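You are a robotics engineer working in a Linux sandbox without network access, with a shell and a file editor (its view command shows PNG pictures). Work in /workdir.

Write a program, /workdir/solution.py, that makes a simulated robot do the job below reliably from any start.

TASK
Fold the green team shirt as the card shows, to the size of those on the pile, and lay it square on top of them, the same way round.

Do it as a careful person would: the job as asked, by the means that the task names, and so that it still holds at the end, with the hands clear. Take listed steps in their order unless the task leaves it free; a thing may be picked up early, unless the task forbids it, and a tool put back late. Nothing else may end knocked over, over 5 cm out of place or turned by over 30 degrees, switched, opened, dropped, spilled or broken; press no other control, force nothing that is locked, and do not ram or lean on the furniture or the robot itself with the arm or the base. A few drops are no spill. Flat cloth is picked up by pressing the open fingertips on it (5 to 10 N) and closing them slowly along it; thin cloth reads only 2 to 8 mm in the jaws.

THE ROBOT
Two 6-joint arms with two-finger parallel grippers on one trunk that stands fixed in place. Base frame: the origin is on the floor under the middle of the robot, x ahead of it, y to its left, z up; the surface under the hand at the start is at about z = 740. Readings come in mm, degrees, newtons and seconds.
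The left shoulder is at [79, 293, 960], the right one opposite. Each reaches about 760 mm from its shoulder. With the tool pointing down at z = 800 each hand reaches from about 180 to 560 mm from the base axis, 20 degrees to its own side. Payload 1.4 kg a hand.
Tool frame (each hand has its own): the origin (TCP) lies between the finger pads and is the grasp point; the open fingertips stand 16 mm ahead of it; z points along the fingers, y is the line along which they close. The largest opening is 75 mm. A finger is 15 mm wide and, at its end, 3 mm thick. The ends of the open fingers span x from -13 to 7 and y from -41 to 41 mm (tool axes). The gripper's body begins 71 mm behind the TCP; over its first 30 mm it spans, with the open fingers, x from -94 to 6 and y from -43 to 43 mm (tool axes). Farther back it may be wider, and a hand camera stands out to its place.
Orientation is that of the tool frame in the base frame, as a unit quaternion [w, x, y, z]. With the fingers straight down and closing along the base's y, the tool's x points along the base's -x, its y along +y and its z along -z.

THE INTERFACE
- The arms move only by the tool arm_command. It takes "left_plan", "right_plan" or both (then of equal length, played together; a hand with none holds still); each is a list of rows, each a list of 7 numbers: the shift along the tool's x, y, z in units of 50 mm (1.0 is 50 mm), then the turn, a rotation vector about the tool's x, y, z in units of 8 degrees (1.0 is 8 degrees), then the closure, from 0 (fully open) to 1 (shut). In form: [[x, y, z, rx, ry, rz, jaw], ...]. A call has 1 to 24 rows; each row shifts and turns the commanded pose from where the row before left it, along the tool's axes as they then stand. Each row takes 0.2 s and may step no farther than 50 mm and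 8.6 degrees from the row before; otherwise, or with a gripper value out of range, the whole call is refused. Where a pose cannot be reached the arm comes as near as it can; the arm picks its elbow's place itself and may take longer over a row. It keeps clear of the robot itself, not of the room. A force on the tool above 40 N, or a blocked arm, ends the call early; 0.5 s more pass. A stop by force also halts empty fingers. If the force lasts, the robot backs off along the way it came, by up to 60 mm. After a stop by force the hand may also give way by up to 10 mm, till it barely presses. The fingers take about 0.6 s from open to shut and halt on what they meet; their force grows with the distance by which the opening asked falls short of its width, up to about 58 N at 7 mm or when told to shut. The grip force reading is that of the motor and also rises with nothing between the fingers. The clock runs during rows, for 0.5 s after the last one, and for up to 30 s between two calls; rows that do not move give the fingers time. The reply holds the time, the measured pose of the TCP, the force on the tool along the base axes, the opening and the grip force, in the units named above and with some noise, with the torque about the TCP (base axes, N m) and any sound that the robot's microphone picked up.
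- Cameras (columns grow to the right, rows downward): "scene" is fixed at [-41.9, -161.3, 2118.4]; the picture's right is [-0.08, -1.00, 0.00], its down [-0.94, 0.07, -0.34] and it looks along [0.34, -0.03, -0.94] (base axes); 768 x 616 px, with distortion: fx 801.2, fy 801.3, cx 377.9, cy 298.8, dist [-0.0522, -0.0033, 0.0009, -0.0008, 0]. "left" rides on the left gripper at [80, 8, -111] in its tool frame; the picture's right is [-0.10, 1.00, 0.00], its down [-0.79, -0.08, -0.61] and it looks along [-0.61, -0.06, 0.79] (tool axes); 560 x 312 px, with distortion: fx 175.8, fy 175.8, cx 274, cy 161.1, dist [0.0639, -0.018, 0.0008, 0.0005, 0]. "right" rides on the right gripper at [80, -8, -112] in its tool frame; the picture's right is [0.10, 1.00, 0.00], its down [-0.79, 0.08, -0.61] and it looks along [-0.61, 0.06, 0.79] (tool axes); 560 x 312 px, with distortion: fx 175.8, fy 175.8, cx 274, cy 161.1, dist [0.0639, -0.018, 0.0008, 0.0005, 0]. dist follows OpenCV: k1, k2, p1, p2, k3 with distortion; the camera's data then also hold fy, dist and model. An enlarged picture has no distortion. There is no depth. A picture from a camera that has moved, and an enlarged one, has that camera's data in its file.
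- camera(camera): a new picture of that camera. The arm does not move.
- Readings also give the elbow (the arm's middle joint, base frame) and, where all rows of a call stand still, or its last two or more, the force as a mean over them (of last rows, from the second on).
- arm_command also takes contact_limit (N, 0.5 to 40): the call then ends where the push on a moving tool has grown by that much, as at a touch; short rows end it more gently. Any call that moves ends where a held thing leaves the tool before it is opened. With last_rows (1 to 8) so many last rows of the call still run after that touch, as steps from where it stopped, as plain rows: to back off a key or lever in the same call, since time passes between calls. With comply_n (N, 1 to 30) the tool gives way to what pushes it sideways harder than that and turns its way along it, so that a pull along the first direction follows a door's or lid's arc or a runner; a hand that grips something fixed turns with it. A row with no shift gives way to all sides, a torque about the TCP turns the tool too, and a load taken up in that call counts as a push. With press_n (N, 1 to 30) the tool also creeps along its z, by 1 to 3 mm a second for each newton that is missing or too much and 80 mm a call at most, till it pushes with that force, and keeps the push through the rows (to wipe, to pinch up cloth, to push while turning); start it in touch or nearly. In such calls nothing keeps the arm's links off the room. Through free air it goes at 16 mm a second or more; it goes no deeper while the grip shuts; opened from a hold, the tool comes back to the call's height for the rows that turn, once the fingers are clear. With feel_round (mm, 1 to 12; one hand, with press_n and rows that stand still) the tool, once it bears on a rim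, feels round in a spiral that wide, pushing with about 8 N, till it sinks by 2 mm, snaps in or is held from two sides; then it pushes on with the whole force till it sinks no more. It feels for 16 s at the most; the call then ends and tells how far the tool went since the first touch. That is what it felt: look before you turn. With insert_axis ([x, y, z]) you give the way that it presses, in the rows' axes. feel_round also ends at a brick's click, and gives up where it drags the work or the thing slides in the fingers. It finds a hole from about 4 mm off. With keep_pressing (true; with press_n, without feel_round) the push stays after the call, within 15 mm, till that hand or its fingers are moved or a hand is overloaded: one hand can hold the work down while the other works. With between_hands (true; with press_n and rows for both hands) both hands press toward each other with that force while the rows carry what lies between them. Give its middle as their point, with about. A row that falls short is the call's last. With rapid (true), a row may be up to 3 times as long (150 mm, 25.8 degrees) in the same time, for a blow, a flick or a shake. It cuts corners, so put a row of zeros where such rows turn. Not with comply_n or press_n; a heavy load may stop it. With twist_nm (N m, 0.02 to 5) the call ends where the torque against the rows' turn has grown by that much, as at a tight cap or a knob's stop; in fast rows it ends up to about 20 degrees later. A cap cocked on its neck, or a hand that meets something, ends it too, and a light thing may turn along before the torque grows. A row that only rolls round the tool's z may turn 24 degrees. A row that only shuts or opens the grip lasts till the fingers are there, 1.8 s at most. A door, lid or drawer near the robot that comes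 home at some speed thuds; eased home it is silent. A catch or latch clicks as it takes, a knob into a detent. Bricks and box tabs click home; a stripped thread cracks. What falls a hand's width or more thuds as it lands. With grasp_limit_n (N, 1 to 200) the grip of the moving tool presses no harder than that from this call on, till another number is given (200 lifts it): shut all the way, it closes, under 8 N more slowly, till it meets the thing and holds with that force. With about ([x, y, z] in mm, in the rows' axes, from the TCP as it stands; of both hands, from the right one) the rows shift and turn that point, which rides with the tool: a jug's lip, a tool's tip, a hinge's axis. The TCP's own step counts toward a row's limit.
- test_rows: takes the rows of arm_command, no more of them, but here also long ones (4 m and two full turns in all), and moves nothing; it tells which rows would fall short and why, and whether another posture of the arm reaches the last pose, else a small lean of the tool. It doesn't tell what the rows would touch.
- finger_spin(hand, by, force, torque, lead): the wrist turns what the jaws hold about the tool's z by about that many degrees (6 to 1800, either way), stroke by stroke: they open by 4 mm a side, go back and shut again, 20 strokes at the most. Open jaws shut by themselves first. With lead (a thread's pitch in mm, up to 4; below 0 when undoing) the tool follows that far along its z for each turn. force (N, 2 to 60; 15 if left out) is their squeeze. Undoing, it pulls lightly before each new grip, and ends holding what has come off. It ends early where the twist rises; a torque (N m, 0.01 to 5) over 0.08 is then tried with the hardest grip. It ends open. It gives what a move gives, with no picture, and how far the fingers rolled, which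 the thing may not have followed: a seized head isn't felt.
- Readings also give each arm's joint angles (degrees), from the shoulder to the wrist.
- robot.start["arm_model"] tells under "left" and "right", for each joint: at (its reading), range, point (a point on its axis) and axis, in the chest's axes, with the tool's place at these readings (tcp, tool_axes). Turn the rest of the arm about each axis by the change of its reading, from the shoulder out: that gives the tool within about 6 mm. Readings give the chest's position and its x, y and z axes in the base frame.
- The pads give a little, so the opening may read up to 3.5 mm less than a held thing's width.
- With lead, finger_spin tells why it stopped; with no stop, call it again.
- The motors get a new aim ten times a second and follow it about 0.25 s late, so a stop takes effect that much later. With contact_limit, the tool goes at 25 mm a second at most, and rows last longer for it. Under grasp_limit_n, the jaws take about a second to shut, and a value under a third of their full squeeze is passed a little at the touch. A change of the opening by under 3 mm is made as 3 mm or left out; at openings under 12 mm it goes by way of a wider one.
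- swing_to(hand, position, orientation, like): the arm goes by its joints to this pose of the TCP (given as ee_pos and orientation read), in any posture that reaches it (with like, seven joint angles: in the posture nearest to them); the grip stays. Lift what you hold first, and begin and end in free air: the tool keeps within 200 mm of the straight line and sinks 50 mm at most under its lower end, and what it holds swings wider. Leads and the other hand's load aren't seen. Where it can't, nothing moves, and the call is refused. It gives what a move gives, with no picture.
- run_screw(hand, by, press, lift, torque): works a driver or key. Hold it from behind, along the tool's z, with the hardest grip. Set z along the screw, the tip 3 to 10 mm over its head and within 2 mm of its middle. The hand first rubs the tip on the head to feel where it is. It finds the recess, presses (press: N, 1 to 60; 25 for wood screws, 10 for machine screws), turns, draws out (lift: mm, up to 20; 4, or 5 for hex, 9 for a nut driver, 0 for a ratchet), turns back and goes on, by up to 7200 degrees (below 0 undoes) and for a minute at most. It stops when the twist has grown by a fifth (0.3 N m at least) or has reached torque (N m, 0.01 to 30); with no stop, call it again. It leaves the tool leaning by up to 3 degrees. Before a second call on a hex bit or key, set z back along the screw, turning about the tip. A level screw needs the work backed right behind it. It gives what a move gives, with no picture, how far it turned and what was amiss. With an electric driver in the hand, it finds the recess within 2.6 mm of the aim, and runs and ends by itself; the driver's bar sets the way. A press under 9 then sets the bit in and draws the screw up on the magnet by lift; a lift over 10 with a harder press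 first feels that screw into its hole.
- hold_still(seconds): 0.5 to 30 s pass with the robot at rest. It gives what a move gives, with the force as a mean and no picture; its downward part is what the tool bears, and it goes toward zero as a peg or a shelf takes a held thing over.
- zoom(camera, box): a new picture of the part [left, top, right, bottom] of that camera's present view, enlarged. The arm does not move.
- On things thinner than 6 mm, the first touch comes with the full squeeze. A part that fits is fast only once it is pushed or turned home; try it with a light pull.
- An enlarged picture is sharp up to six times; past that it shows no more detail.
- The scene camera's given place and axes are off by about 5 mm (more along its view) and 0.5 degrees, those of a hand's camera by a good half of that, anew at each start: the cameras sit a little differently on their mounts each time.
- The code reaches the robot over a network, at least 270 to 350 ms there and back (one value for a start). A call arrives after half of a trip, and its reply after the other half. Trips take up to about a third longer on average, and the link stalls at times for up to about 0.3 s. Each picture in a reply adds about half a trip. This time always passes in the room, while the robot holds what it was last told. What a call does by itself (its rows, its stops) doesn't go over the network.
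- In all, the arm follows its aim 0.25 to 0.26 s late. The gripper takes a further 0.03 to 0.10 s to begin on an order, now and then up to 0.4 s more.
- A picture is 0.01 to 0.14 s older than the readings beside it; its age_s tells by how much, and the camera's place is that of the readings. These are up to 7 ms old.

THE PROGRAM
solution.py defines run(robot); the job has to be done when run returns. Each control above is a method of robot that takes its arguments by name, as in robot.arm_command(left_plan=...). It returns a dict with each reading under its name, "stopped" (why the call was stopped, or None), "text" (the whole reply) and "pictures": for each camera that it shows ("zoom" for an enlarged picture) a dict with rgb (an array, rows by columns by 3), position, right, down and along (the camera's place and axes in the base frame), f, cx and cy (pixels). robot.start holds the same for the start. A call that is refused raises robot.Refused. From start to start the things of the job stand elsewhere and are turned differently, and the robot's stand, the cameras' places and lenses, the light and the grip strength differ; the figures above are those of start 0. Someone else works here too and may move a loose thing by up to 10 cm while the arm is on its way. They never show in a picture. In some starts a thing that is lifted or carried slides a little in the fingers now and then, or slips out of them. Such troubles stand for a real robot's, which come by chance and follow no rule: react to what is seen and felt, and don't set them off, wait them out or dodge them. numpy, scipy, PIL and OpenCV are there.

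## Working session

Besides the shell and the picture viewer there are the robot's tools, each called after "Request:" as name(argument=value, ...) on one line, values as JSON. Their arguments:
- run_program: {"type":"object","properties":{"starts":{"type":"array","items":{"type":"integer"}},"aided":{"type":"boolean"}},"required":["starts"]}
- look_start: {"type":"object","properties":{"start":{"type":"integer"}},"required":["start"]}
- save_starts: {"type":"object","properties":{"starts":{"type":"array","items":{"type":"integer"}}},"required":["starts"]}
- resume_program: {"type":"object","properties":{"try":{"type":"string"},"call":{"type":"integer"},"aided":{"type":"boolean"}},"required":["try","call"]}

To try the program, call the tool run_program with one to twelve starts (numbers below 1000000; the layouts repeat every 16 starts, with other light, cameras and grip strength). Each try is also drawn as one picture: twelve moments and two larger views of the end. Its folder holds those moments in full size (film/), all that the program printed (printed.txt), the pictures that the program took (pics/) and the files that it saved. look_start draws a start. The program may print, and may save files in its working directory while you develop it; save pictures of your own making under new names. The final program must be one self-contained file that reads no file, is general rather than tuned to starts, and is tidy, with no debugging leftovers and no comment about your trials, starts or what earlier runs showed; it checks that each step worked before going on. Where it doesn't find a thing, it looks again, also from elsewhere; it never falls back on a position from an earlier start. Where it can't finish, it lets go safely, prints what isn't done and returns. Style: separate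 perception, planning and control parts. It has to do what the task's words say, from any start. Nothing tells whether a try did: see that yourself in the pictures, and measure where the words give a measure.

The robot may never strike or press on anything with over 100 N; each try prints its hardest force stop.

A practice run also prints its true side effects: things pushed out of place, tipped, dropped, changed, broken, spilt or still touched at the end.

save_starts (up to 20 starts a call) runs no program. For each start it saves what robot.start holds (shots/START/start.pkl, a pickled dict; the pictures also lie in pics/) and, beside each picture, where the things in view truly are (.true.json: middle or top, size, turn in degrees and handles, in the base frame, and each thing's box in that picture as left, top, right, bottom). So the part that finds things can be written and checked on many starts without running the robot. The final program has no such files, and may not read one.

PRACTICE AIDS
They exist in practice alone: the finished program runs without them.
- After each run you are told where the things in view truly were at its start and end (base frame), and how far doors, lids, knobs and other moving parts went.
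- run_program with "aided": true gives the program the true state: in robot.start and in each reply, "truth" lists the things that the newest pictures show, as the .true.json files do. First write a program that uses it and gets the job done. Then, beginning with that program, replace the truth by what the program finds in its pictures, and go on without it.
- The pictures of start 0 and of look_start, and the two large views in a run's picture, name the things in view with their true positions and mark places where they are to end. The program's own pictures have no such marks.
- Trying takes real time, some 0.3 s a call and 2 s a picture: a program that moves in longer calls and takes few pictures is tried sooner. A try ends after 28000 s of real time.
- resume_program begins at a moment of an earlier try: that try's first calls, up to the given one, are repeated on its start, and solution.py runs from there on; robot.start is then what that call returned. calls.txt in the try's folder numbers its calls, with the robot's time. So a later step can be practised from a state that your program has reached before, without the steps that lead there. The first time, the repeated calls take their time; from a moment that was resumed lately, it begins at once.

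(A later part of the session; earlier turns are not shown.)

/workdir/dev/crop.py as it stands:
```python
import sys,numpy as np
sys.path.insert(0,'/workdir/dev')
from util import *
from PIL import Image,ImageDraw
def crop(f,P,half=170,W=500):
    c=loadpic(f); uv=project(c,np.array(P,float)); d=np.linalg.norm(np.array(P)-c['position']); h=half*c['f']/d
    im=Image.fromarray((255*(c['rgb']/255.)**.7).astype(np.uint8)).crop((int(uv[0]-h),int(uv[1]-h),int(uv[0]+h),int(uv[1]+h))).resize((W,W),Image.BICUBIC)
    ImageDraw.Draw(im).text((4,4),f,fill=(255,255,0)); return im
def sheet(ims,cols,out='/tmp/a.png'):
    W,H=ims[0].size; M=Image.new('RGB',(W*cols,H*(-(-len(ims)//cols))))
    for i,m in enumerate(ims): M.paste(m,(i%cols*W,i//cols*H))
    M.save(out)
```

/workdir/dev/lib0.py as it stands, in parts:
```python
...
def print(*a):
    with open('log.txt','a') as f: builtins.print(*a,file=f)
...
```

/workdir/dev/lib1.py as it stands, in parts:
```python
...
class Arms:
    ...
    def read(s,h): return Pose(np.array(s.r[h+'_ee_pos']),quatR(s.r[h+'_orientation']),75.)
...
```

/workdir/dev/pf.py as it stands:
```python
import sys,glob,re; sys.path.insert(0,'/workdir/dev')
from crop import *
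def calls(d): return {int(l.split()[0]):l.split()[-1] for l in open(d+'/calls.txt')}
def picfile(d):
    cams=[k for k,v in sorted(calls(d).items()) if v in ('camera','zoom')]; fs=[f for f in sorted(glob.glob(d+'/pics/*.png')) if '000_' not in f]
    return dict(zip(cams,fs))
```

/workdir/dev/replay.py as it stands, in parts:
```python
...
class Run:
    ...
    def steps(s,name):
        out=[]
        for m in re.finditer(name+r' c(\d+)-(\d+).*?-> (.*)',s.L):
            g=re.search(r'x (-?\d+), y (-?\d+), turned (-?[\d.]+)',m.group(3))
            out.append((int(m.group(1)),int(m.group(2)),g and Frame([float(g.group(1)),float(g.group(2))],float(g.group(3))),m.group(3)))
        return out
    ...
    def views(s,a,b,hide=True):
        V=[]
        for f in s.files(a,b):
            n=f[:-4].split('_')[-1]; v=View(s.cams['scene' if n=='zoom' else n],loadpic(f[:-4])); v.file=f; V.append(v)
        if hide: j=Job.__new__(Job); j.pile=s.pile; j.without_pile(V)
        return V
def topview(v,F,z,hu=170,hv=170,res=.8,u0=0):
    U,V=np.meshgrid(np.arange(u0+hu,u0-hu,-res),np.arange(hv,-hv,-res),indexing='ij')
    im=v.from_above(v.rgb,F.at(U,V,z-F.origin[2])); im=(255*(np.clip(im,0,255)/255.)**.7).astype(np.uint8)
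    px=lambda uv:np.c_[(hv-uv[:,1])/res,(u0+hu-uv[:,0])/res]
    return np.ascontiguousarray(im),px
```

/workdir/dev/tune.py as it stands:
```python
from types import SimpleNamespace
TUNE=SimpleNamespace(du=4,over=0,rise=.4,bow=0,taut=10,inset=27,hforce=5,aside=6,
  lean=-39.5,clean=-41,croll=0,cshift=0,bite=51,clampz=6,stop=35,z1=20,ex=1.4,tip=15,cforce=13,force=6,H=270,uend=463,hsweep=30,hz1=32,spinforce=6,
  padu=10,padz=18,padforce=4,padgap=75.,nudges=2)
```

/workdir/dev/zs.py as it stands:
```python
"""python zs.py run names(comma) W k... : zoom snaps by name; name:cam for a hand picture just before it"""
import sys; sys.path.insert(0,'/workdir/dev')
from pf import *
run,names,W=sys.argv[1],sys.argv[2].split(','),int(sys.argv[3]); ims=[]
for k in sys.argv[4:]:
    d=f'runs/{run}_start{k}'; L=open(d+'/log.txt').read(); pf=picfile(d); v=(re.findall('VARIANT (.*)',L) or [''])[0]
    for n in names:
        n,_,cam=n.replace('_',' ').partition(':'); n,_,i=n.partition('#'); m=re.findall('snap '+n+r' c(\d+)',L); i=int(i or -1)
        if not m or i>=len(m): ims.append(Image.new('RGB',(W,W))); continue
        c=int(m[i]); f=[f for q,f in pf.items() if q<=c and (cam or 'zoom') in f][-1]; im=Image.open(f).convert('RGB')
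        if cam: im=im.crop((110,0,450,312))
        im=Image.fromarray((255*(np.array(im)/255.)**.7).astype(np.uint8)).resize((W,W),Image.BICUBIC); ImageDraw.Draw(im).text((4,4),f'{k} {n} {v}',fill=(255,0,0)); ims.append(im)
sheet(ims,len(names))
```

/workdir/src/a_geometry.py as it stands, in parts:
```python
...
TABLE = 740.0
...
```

View /tmp/b.png

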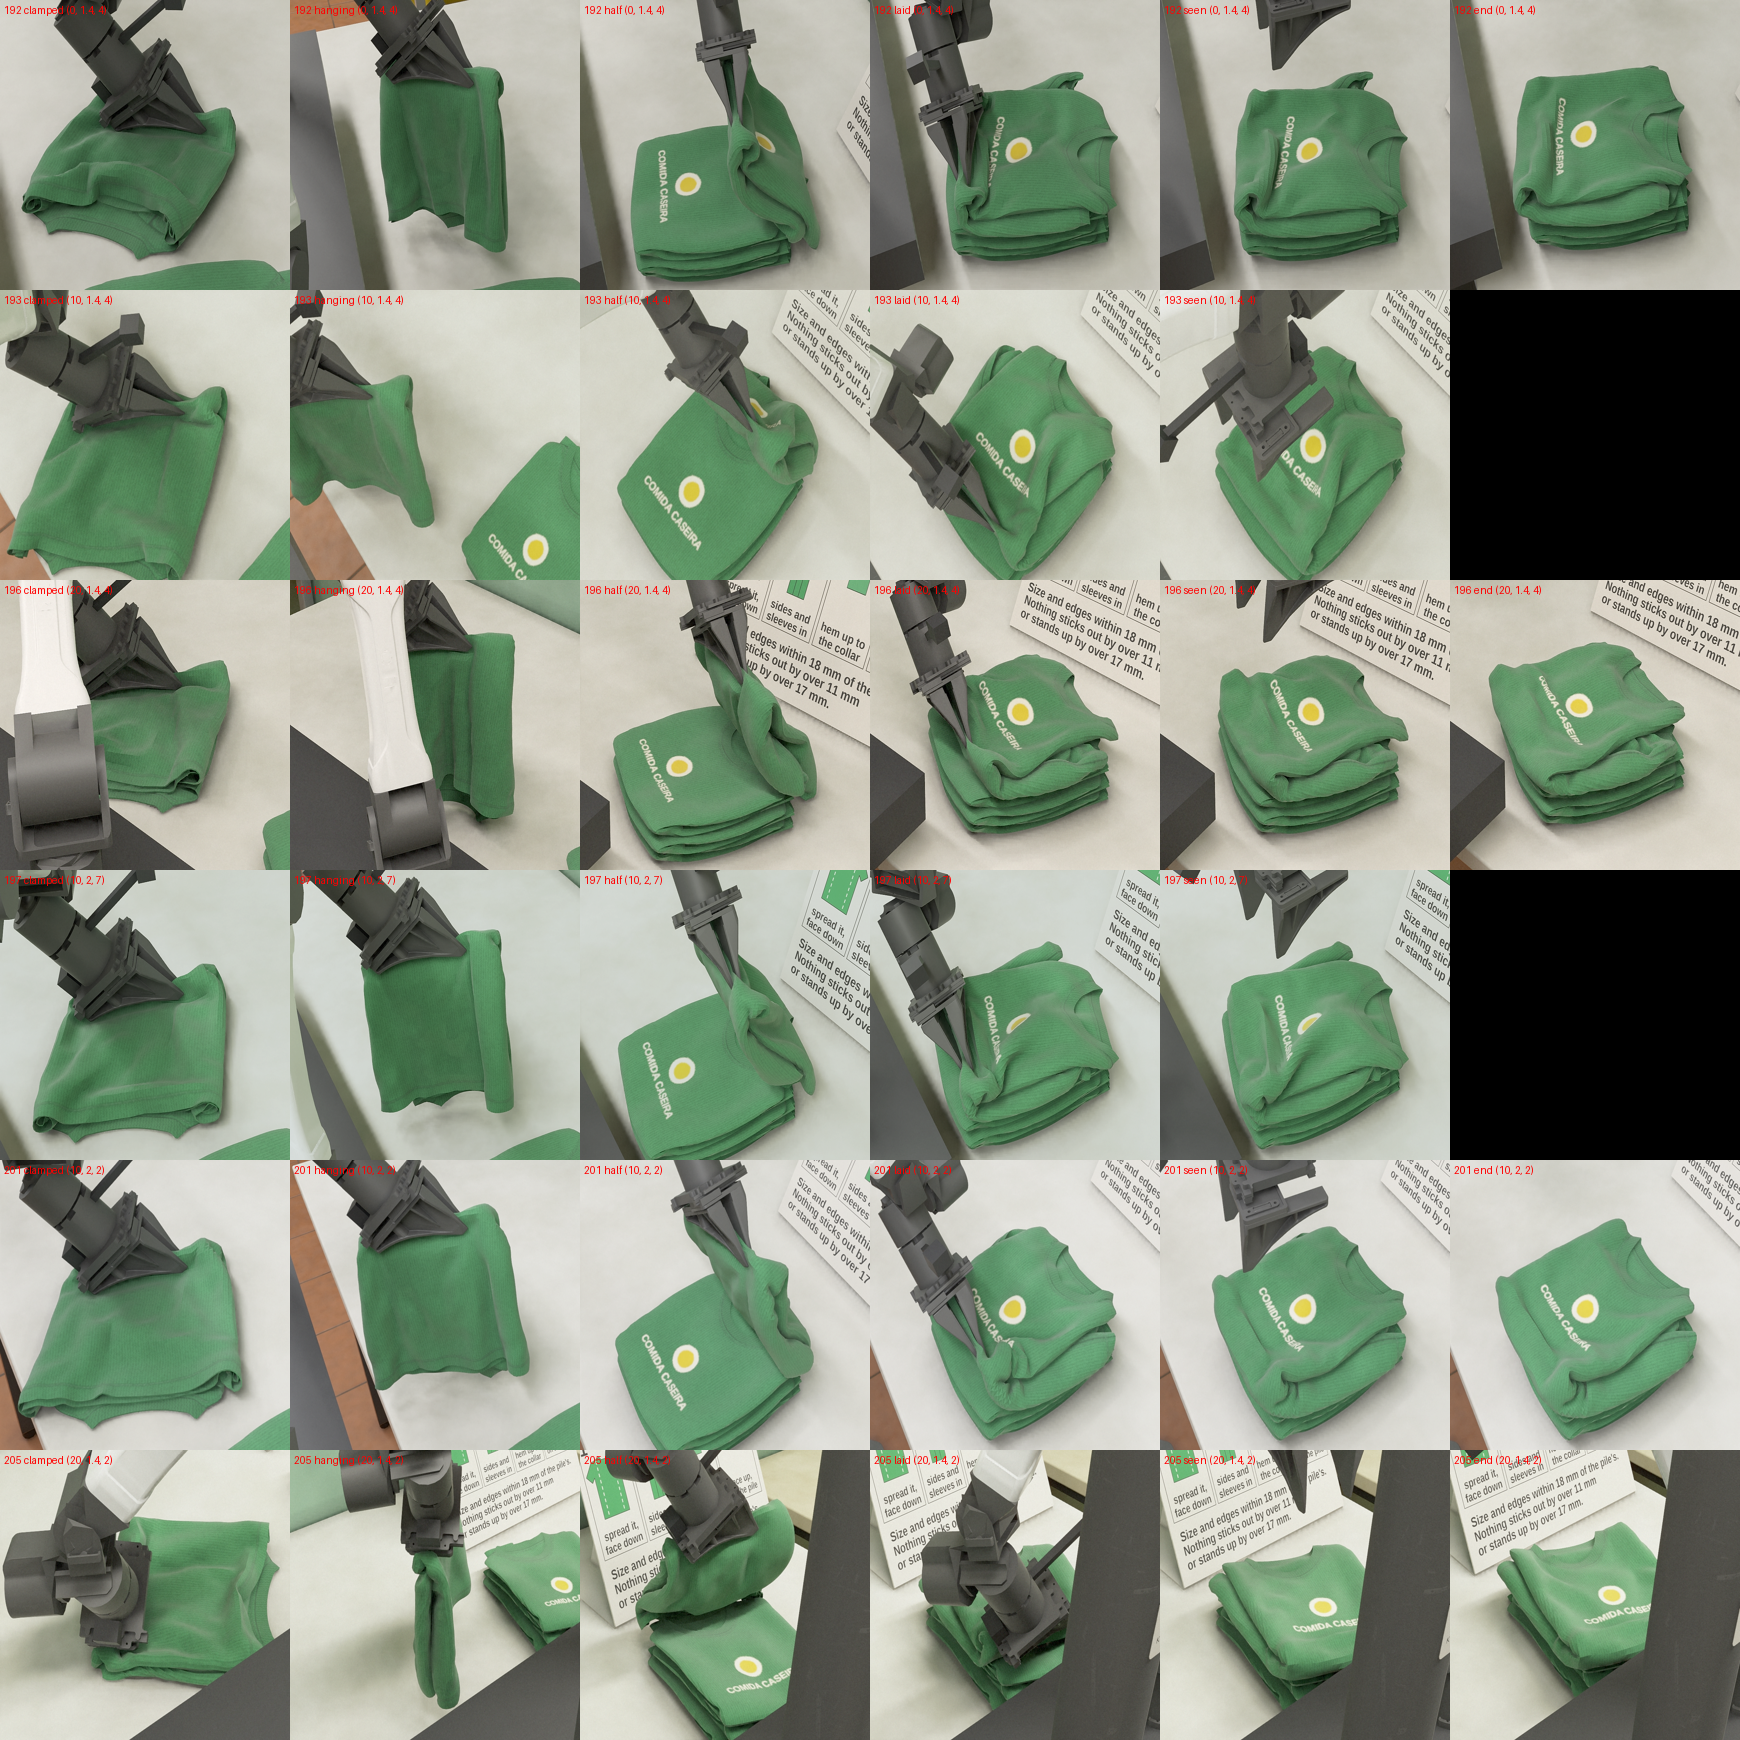

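View /tmp/a.png

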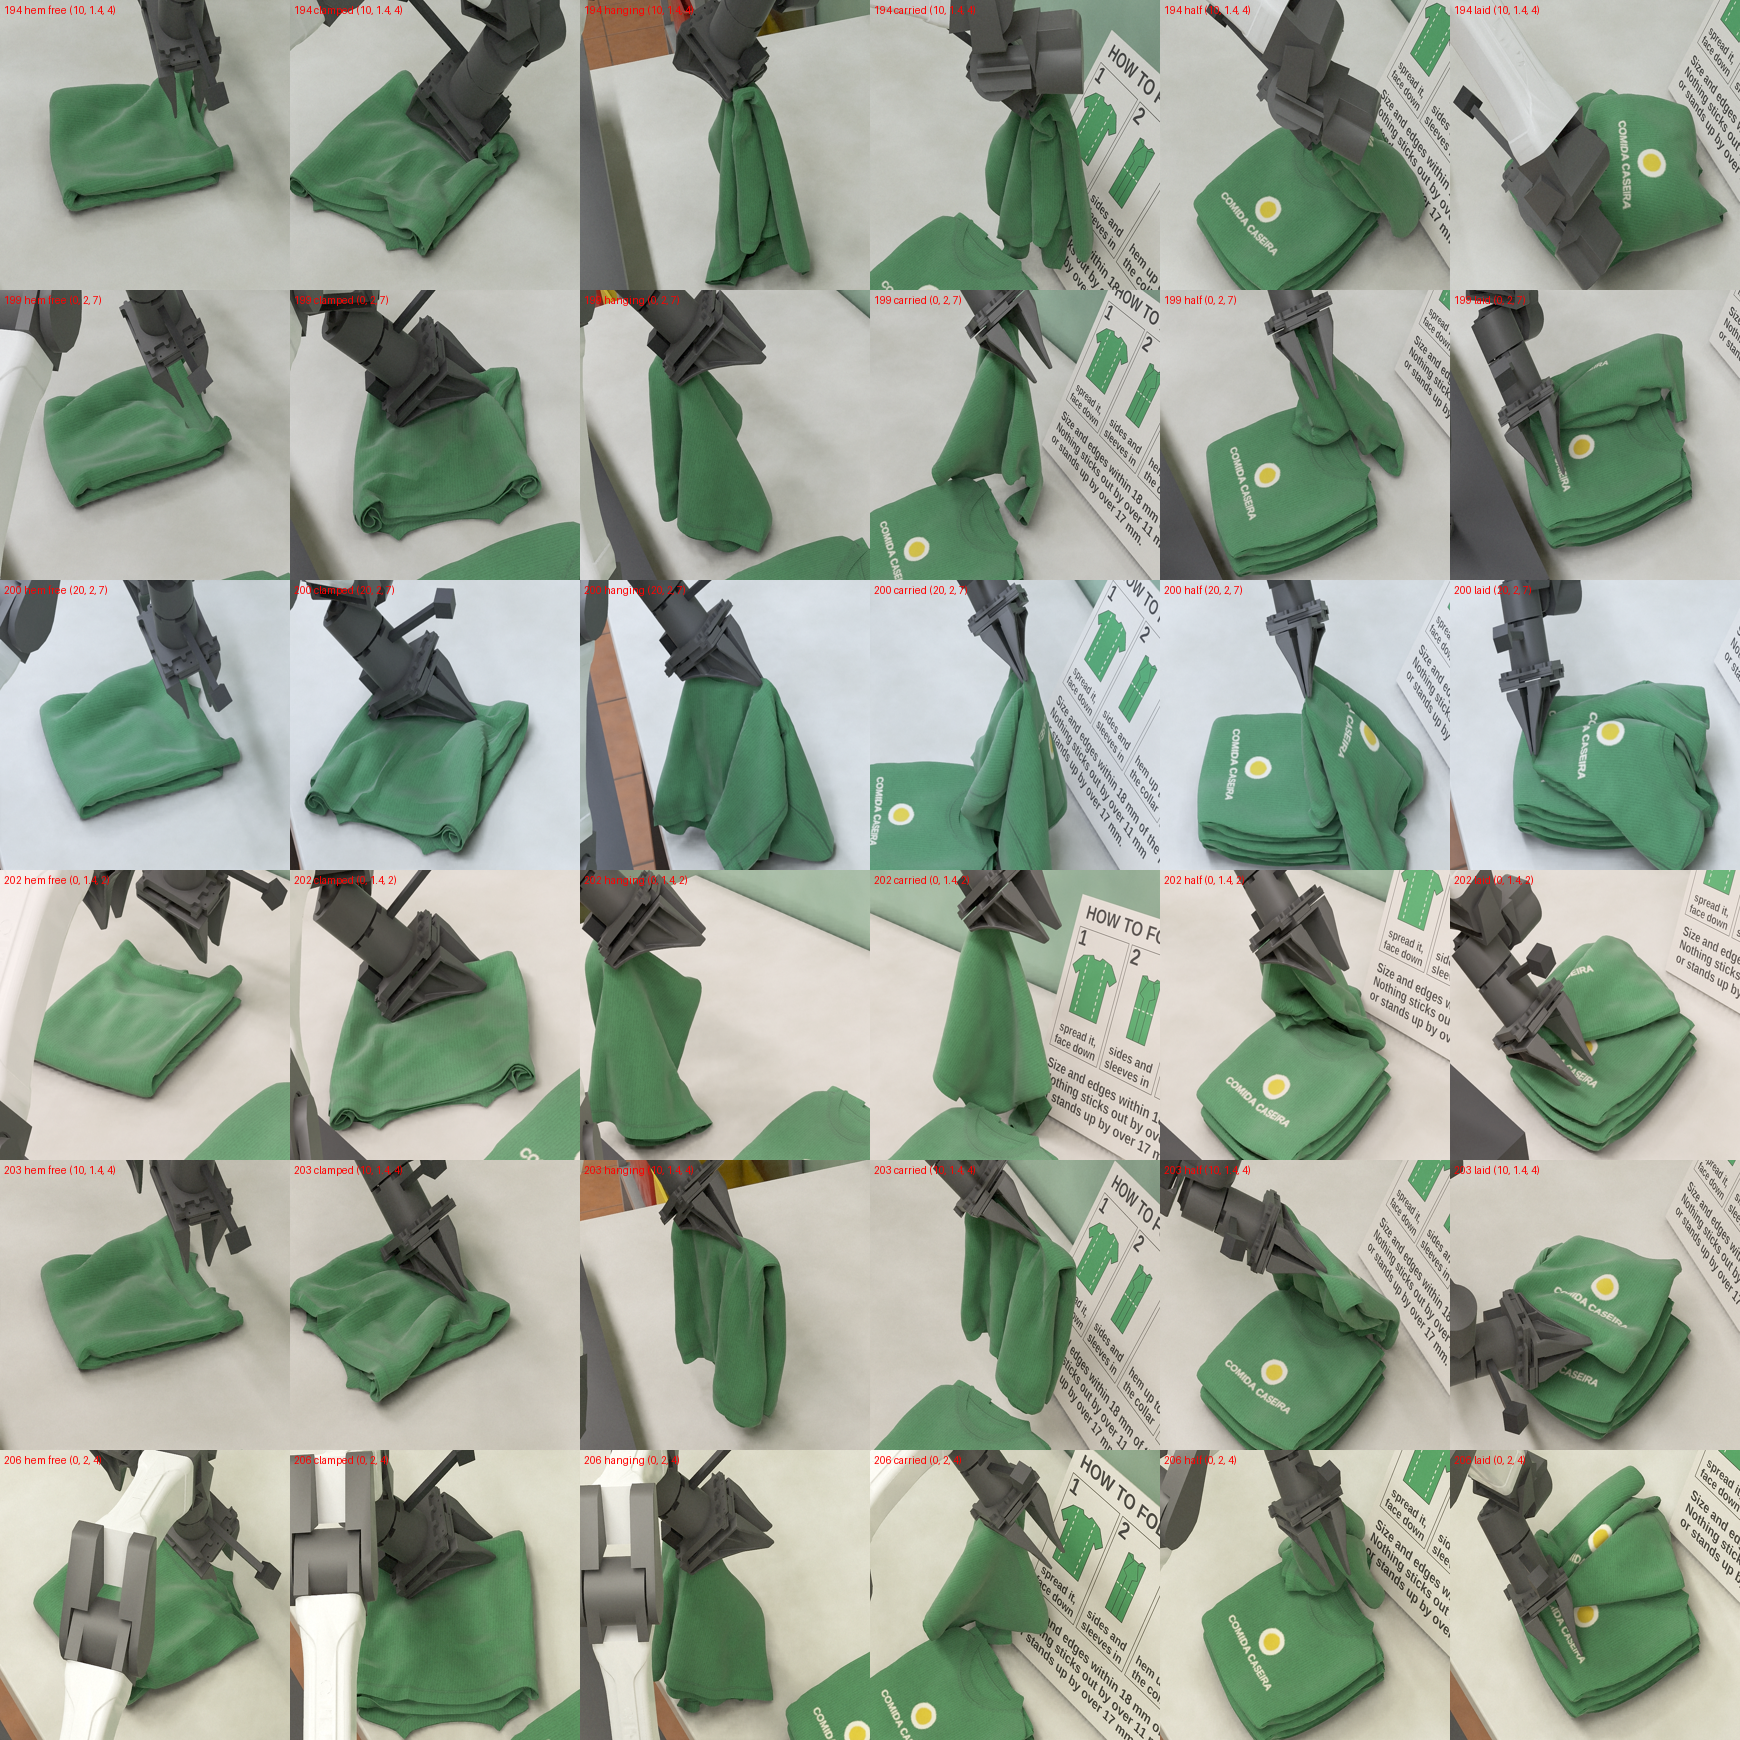

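```bash
cd /workdir && grep -E "pile x|survey|find_packet|check_pile|flip c|take_hem|snap (hanging|carried|half)" runs/015_start206/log.txt | cut -c1-110; python - <<'E'
import sys; sys.path.insert(0,'/workdir/dev')
from pf import *
ims=[Image.open(f).convert('RGB') for f in sorted(glob.glob('/workdir/runs/015_start206/film/*.png'))]
sheet([m.resize((440,int(440*m.size[1]/m.size[0]))) for m in ims],4)
E
ls runs/015_start206/film | tr '\n' ' '; grep -h "nudge\|print at" runs/015_start{192,197,201,205}/log.txt | cut -c1-170
```

```text
    pile x 456, y -259, turned -5.4 z 782 | true x 439, y -268, turned -6.0
    pile x 429, y -271, turned -6.8 z 803 | true x 439, y -268, turned -6.0
survey c0-28 cpu 1.8 -> x 263, y 125, turned 8.1 z 740
flip c28-33 cpu 0.1 -> None
flip c33-38 cpu 0.1 -> None
take_hem c45-48 cpu 0.1 -> {'left': <<run_path>.Grip object at 0x7f9bbd1fa3f0>, 'right': <<run_path>.Grip o
find_packet c56-60 cpu 0.1 -> x 423, y 148, turned 8.4 size [230.3 222.9] doubt [0.6 0.7 0.4] support [ 4 38  
find_packet c63-67 cpu 0.1 -> x 372, y 48, turned -95.8 size [243.3 224.3] doubt [0.7 0.5 0.4] support [ 3 42 
find_packet c69-73 cpu 0.1 -> x 372, y 25, turned -117.6 size [244.5 209.4] doubt [0.6 0.6 0.5] support [ 1 57
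    pile x 429, y -271, turned -6.3 z 803 | true x 439, y -268, turned -6.0
check_pile c74-79 cpu 0.1 -> None
    pile x 429, y -271, turned -6.3 z 803 | true x 439, y -268, turned -6.0
  snap hanging c86 own [[-21,144,45],[-18,-19,3],[-32,79,110],[-32,26,106],[-35,61,1]] top 254 corners [[-53,1
  snap carried c88 own [[135,152,48],[77,112,-35],[154,97,-62],[73,91,90],[118,118,5]] top 261 corners [[26,86
  snap half c91 own [[139,136,-27],[75,108,-35],[152,101,-62],[81,67,13],[122,128,-17]] top 159 corners [[29,5
00_0s.png 01_18s.png 02_32s.png 03_54s.png 04_71s.png 05_86s.png 06_98s.png 07_117s.png 08_138s.png 09_157s.png 10_178s.png 11_207s.png     print at [ 22.  -20.1] -10.3 true [[-112,-91,24],[121,-96,-3],[106,118,21],[-92,100,27],[121,-36,1]] top 49 [[106,118,21],[82,-91,7],[27,16,12],[27,-55,6],[121,-36,1]
    nudge [-16.3  26.3  10.3] [-16.3  26.3  10.3] [-14.6  24.   10.1]
    print at [ 4.6 -5. ] -3.6 true [[-123,-91,25],[76,-113,1],[100,137,-5],[-108,104,19],[109,-13,2]] top 45 [[100,137,-5],[79,-89,5],[15,27,11],[21,-46,6],[109,-13,2]] t
    nudge [-3.2  6.5  3.6] [-3.2  6.5  3.6] [-1.6  3.8  3.3]
    nudge [-3.2  6.5  3.6] [-4.7  9.3  3.8] [-2.4  6.5  3.5]
    print at [ 3.  -3.5] -2.9 true [[-124,-91,24],[76,-113,0],[100,138,-6],[-109,104,18],[109,-8,2]] top 44 [[100,138,-6],[81,-89,6],[14,29,10],[20,-46,5],[109,-8,2]] top
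    print at [ 34.6 -19.1] -5.4 true [[-103,-94,9],[118,-101,-8],[111,93,14],[-91,97,12],[126,-41,-5]] top 50 [[112,83,11],[71,-83,8],[30,27,10],[25,-39,11],[126,-41,-5]]
    nudge [-30.2  26.2   5.4] [-30.2  26.2   5.4] [-24.1  23.5   5.6]
    nudge [-30.2  26.2   5.4] [-36.2  28.9   5.2] [-29.2  26.8   5.7]
    print at [ 18.1 -11.1] 2.1 true [[-106,106,19],[-115,-87,20],[118,-87,4],[99,131,-30],[120,-3,1]] top 51 [[94,125,-37],[88,-118,17],[15,66,14],[26,-29,5],[120,-3,1]] 
    nudge [-18.3  10.5  -2.1] [-18.3  10.5  -2.1] [-15.4   8.7  -1.9]
    nudge [-18.3  10.5  -2.1] [-21.1  12.4  -2.4] [-17.5  10.2  -2.4]
    print at [ 9.5 -3. ] 5.5 true [[-111,107,12],[-115,-87,19],[88,-118,17],[99,129,-32],[112,6,2]] top 51 [[93,123,-39],[88,-118,17],[12,71,11],[26,-29,5],[112,6,2]] top
    nudge [-9.4  2.  -5.5] [-9.4  2.  -5.5] [-9.1  2.7 -5.3]
    print at [ 8.8 -1.7] 5.5 true [[-111,108,12],[-115,-87,19],[88,-118,17],[99,129,-32],[112,6,2]] top 51 [[93,123,-39],[88,-118,17],[12,71,11],[26,-29,5],[112,6,2]] top
    print at [ -0.8 -15.5] -8.7 true [[-139,-87,8],[84,-118,13],[94,116,9],[-113,108,25],[106,-26,2]] top 38 [[97,88,10],[81,-100,10],[11,46,10],[9,-43,7],[106,-26,2]] to
    nudge [ 4.9 16.4  8.7] [ 4.9 16.4  8.7] [ 2.5 13.   8.6]
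    nudge [ 4.9 16.4  8.7] [ 7.2 19.7  8.9] [ 3.6 15.6  8.9]
    print at [-1.2 -6.7] -3.9 true [[-139,-87,8],[90,-104,26],[93,122,8],[-118,109,22],[105,-15,2]] top 37 [[95,96,11],[80,-99,13],[9,51,9],[10,-40,5],[105,-15,2]] top 37
    nudge [2.9 6.9 3.9] [2.9 6.9 3.9] [0.9 5.3 3.9]
    print at [-1.7 -5.9] -3.5 true [[-139,-87,8],[85,-106,22],[93,122,8],[-118,109,22],[106,-14,2]] top 37 [[95,96,11],[80,-98,14],[8,51,9],[10,-40,6],[106,-14,2]] top 37
```

View /tmp/a.png

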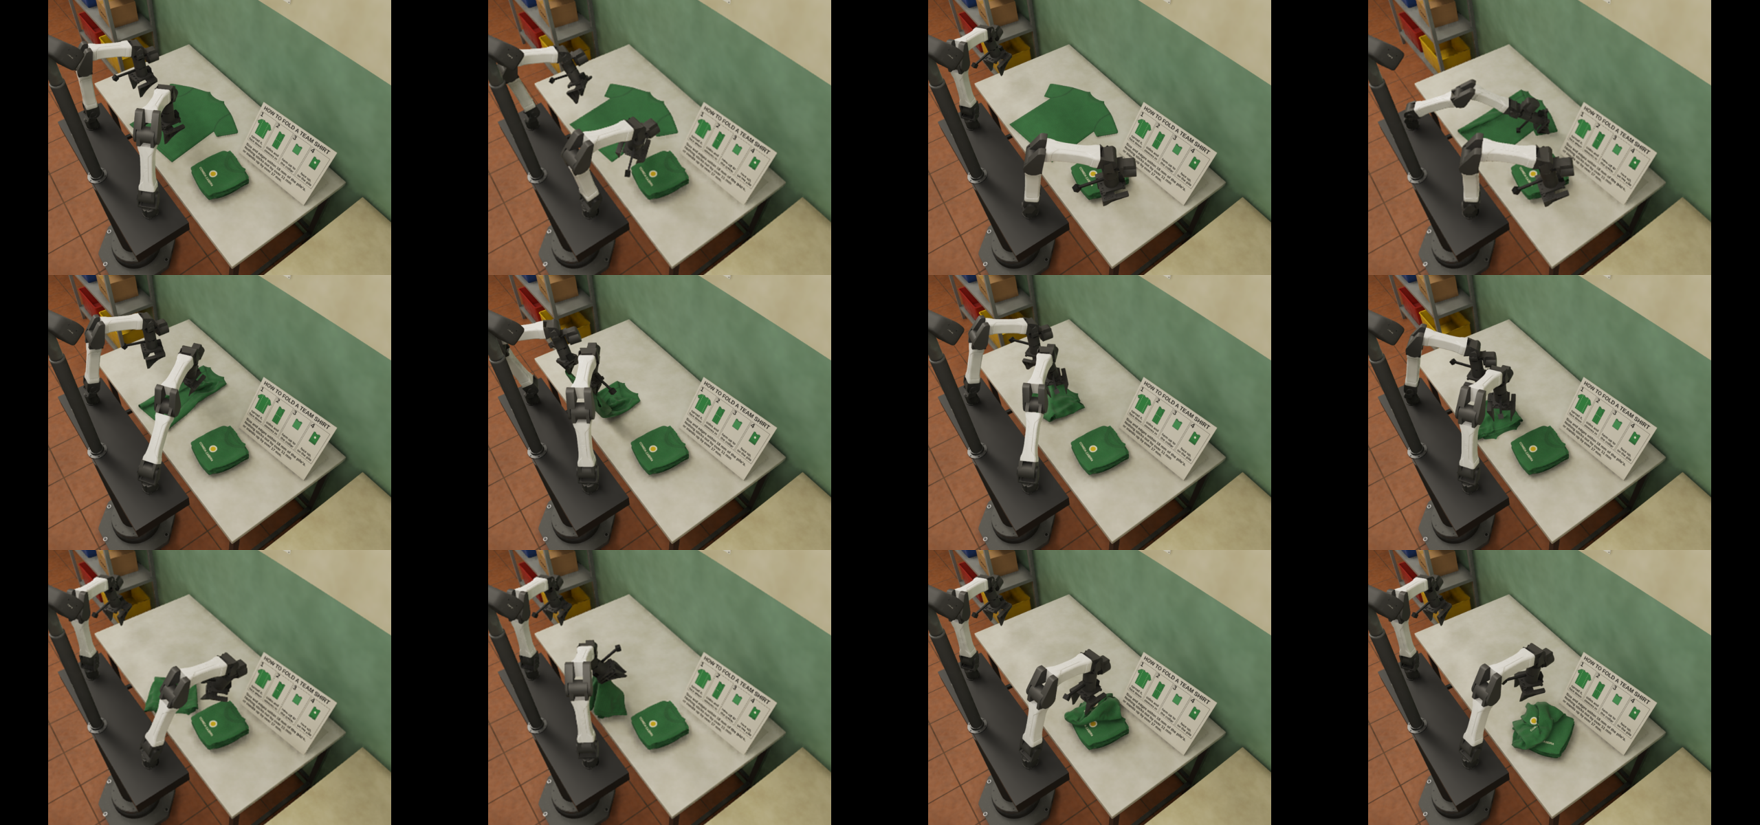

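```bash
cd /workdir && sed -n '/snap laid/,$p' runs/015_start206/log.txt | cut -c1-150; cat runs/015_start206/printed.txt
```

```text
  snap laid c94 own [[79,147,-56],[76,108,-36],[154,78,-62],[66,72,11],[127,125,-3]] top 52 corners [[-78,40,23],[121,-40,7],[176,102,-56],[-10,156,-4
  c95 t=174.0 rt=1504 right n=9 room=29 at=[ 341. -314.  934.] [ 84. -40. -15.] err=[-0.6 -0.8 -2.7] F=[0.5, -1.2, -3.3] op=25.5
  c96 t=177.1 rt=1540 right n=11 room=8 at=[ 334. -263.  979.] [ 8. -9. -0.] err=[-0.6 -1.5 -1.2] F=[-3.3, -0.3, -3.0] op=75.0
  snap seen c99 own [[3,138,-61],[77,108,-37],[153,74,-62],[57,82,16],[100,139,-33]] top 46 corners [[-129,85,13],[108,-36,3],[173,113,-46],[-91,154,-
find_laid c95-99 cpu 0.1 -> x 469, y -230, turned -77.7 z 833
    print at [36.2 45. ] -71.5 true [[-138,81,15],[98,-41,5],[164,108,-45],[-100,150,-48],[90,134,-32]] top 48 [[-6,134,-60],[68,104,-36],[144,69,-61]
  c100 t=181.5 rt=1550 right n=8 room=0 at=[ 449. -279.  892.] [ 55. -36. -18.] err=[ 9.7  1.9 -6. ] F=[-10.3, -4.3, -0.3] op=75.0
  c101 t=183.6 rt=1587 right n=6 room=3 at=[ 439. -281.  844.] [ 57. -39. -16.] err=[ 2.3 -3.9 19.6] F=[-0.6, 0.2, 5.7] op=74.9
  c102 t=186.4 rt=1651 right n=3 room=1 at=[ 473. -309.  844.] [129. -40. -18.] err=[20.3  7.3 23.2] F=[1.8, 3.6, 6.4] op=74.7
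    nudge [-33.1 -32.1  71.5] [-33.1 -32.1  71.5] [-26.5 -25.2  72.4]
  c103 t=187.9 rt=1673 right n=3 room=1 at=[ 470. -312.  846.] [129. -40. -19.] err=[24.9 11.7 24.5] F=[3.1, 3.5, 4.8] op=74.5
    nudge [-33.1 -32.1  71.5] [-39.7 -38.9  70.5] [-28.4 -27.3  71.9]
  c104 t=189.4 rt=1694 right n=3 room=1 at=[ 468. -316.  846.] [128. -39. -20.] err=[27.6 13.1 24.4] F=[1.4, 3.1, 6.8] op=74.5
    nudge [-33.1 -32.1  71.5] [-44.4 -43.7  70. ] [-30.5 -30.5  71.6]
  c105 t=190.9 rt=1718 right n=3 room=1 at=[ 467. -317.  847.] [128. -40. -20.] err=[28.8 13.4 25.1] F=[3.8, 4.0, 5.8] op=74.5
    nudge [-33.1 -32.1  71.5] [-47.1 -45.2  69.9] [-31.7 -31.7  71.5]
  c106 t=193.2 rt=1754 right n=7 room=1 at=[ 467. -316.  896.] [128. -39. -16.] err=[-0.9 -1.  -2. ] F=[0.0, 1.3, -3.4] op=75.0
  c107 t=197.3 rt=1765 right n=16 room=8 at=[ 334. -263.  981.] [ 8. -9. -0.] err=[-0.9 -1.2  1.2] F=[-6.6, -0.9, -2.8] op=75.0
  c110 t=200.3 rt=1773 right n=4 room=9 at=[ 359. -296.  971.] [31. -9.  0.] err=[-3.   0.1  1.1] F=[-1.1, -0.6, 1.2] op=75.0
  c112 t=203.2 rt=1778 right n=7 room=9 at=[ 371. -199.  988.] [-16.  -8.   8.] err=[-1.6 -2.7 -1.2] F=[-0.1, -0.1, -0.4] op=75.0
  c114 t=206.7 rt=1782 left n=10 room=20 at=[297. 480. 978.] [20. 10.  0.] err=[-0.9  0.1 -2.6] F=[0.1, 0.0, 0.0] op=75.0
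  c114 t=206.7 rt=1782 right n=10 room=9 at=[ 371. -199.  990.] [-17.  -8.   8.] err=[ 0.2 -0.4 -1.2] F=[-0.5, 0.3, 0.8] op=75.0
Not done: the chest print does not show on top of the pile
```

```bash
cd /workdir && python dev/zs.py 015 seen#0,carried 560 201 199; cp /tmp/a.png /tmp/b.png; cat > /tmp/v5.py <<'E'
exec(open('/workdir/dev/replay.py').read())
ims=[]
for k in (192,193,194,196,197,199,200,201,202,203,205,206):
    r=Run(f'runs/015_start{k}'); st=r.steps('find_packet'); print(k,[(str(F)) for _,_,F,_ in st])
    for a,b,F,_ in (st[0],st[-1]):
        V=r.views(a,b,False); im,px=topview(V[1],F,TABLE+20,150,150,1.05); ims.append(Image.fromarray(im)); ImageDraw.Draw(ims[-1]).text((4,4),str(k),fill=(255,0,0))
sheet(ims,6)
E
python /tmp/v5.py
```

```text
192 ['x 431, y 52, turned 0.0', 'x 365, y -2, turned -152.6', 'x 363, y -9, turned -133.9']
193 ['x 424, y 102, turned 0.1', 'x 367, y -4, turned -155.4', 'x 360, y -11, turned -141.7']
194 ['x 418, y -46, turned -6.7', 'x 383, y -42, turned 169.3', 'x 391, y -39, turned -144.0']
196 ['x 424, y 42, turned 13.1', 'x 361, y -33, turned -170.1', 'x 357, y -46, turned -145.8']
197 ['x 423, y 133, turned 4.4', 'x 359, y 19, turned -148.4', 'x 363, y 14, turned -123.1']
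199 ['x 411, y 175, turned -9.6', 'x 357, y 46, turned -157.7', 'x 365, y 47, turned -114.9']
200 ['x 441, y 63, turned 2.5', 'x 396, y -1, turned -130.6']
201 ['x 417, y 161, turned -15.2', 'x 373, y -2, turned -162.6', 'x 375, y -4, turned -119.5']
202 ['x 434, y 38, turned 15.9', 'x 365, y -12, turned -158.5', 'x 366, y -18, turned -126.1']
203 ['x 420, y -77, turned -1.0', 'x 405, y -75, turned -166.1']
205 ['x 431, y 36, turned 6.3', 'x 372, y -29, turned -169.8', 'x 369, y -26, turned -129.8']
206 ['x 423, y 148, turned 8.4', 'x 372, y 48, turned -95.8', 'x 372, y 25, turned -117.6']
```

View /tmp/b.png

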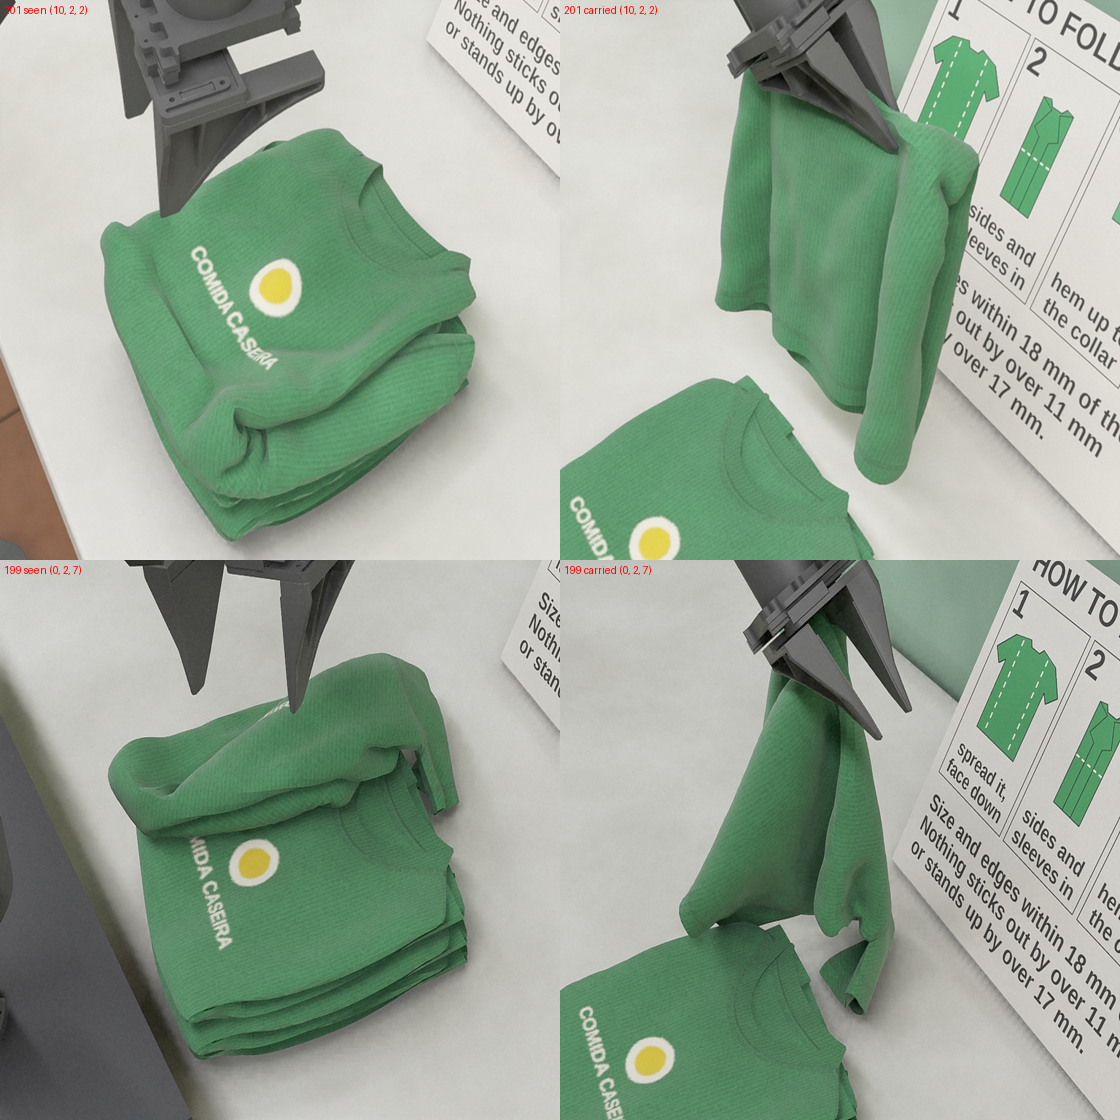

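View /tmp/a.png

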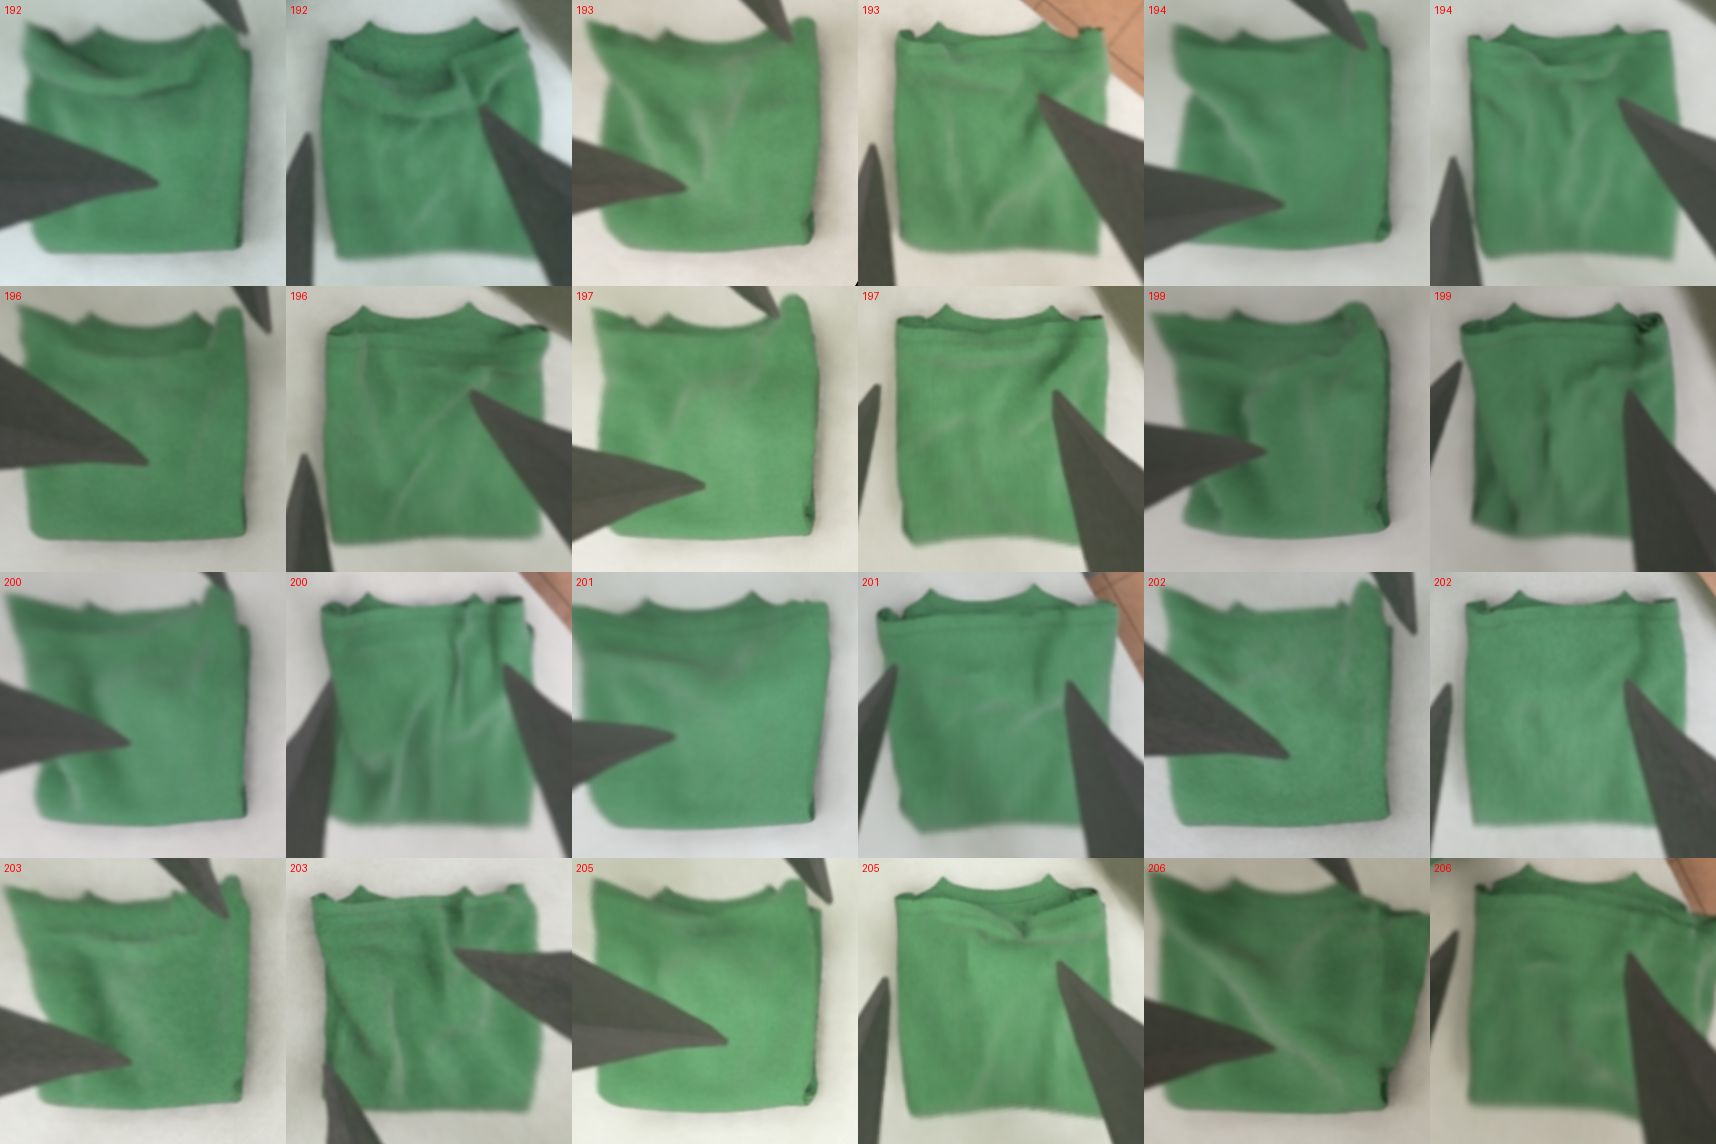

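```bash
cd /workdir && ls runs | sed 's/_start/ /' | awk '{a[$1]=a[$1]" "$2} END{for(k in a) print k,a[k]}' | sort; for r in $(ls runs | sed 's/_.*//' | sort -u); do d=$(ls -d runs/${r}_* | head -1); echo $r $(grep -c plan_corner $d/solution.py) $(grep -h VARIANT runs/${r}_*/log.txt 2>/dev/null | head -12 | sed 's/VARIANT//' | tr -d '\n' | cut -c1-400); done
```

```text
002  1
003  15 2 3
004  0 1 115 131 147 163 19 35 51 67 83 99
005  111 127 13 143 159 31 4 47 6 63 79 95
006  13 15 18 2 29 31 34 45 47
007  11 14 19 25 27 3 30 35 43 51 59 9
008  13 18 2 20 29 34 36 4 45 50 52 61
009  13 18 2 20 29 34 36 4 45 50 52 61
010  16 17 18 19 21 22 23 24 26 28 46 59
011  16 17 18 19 20 22 24 25 26 27 28 29
012  16
013  17
014  176 177 179 180 181 182 184 185 186 188 190 191
015  192 193 194 196 197 199 200 201 202 203 205 206
002 0
003 0
004 0
005 0
006 0
007 0
008 0
009 0
010 3
011 3 A 8 34 A 14 42 C 2 28 B 8 34 A 2 28 B 14 42 D 8 34 B 2 28 C 14 42 D 2 28 C 8 34 D 14 42
012 0
013 0
014 0 (52, -39, 8, 0, 0) (52, -42, 8, 0, 0) (63, -39, 8, 0, 0) (63, -42, 8, 0, 0) (52, -40.5, 4, 0, 0) (63, -40.5, 4, 0, 0) (52, -40.5, 13, 0, 0) (63, -40.5, 13, 0, 0) (57, -40.5, 8, 7, 0) (57, -40.5, 8, 13, 0) (57, -44, 8, 0, 0) (57, -40.5, 8, 0, 12)
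015 0 (0, 1.4, 4) (10, 1.4, 4) (10, 1.4, 4) (20, 1.4, 4) (10, 2, 7) (0, 2, 7) (20, 2, 7) (10, 2, 2) (0, 1.4, 2) (10, 1.4, 4) (20, 1.4, 2) (0, 2, 4)
```

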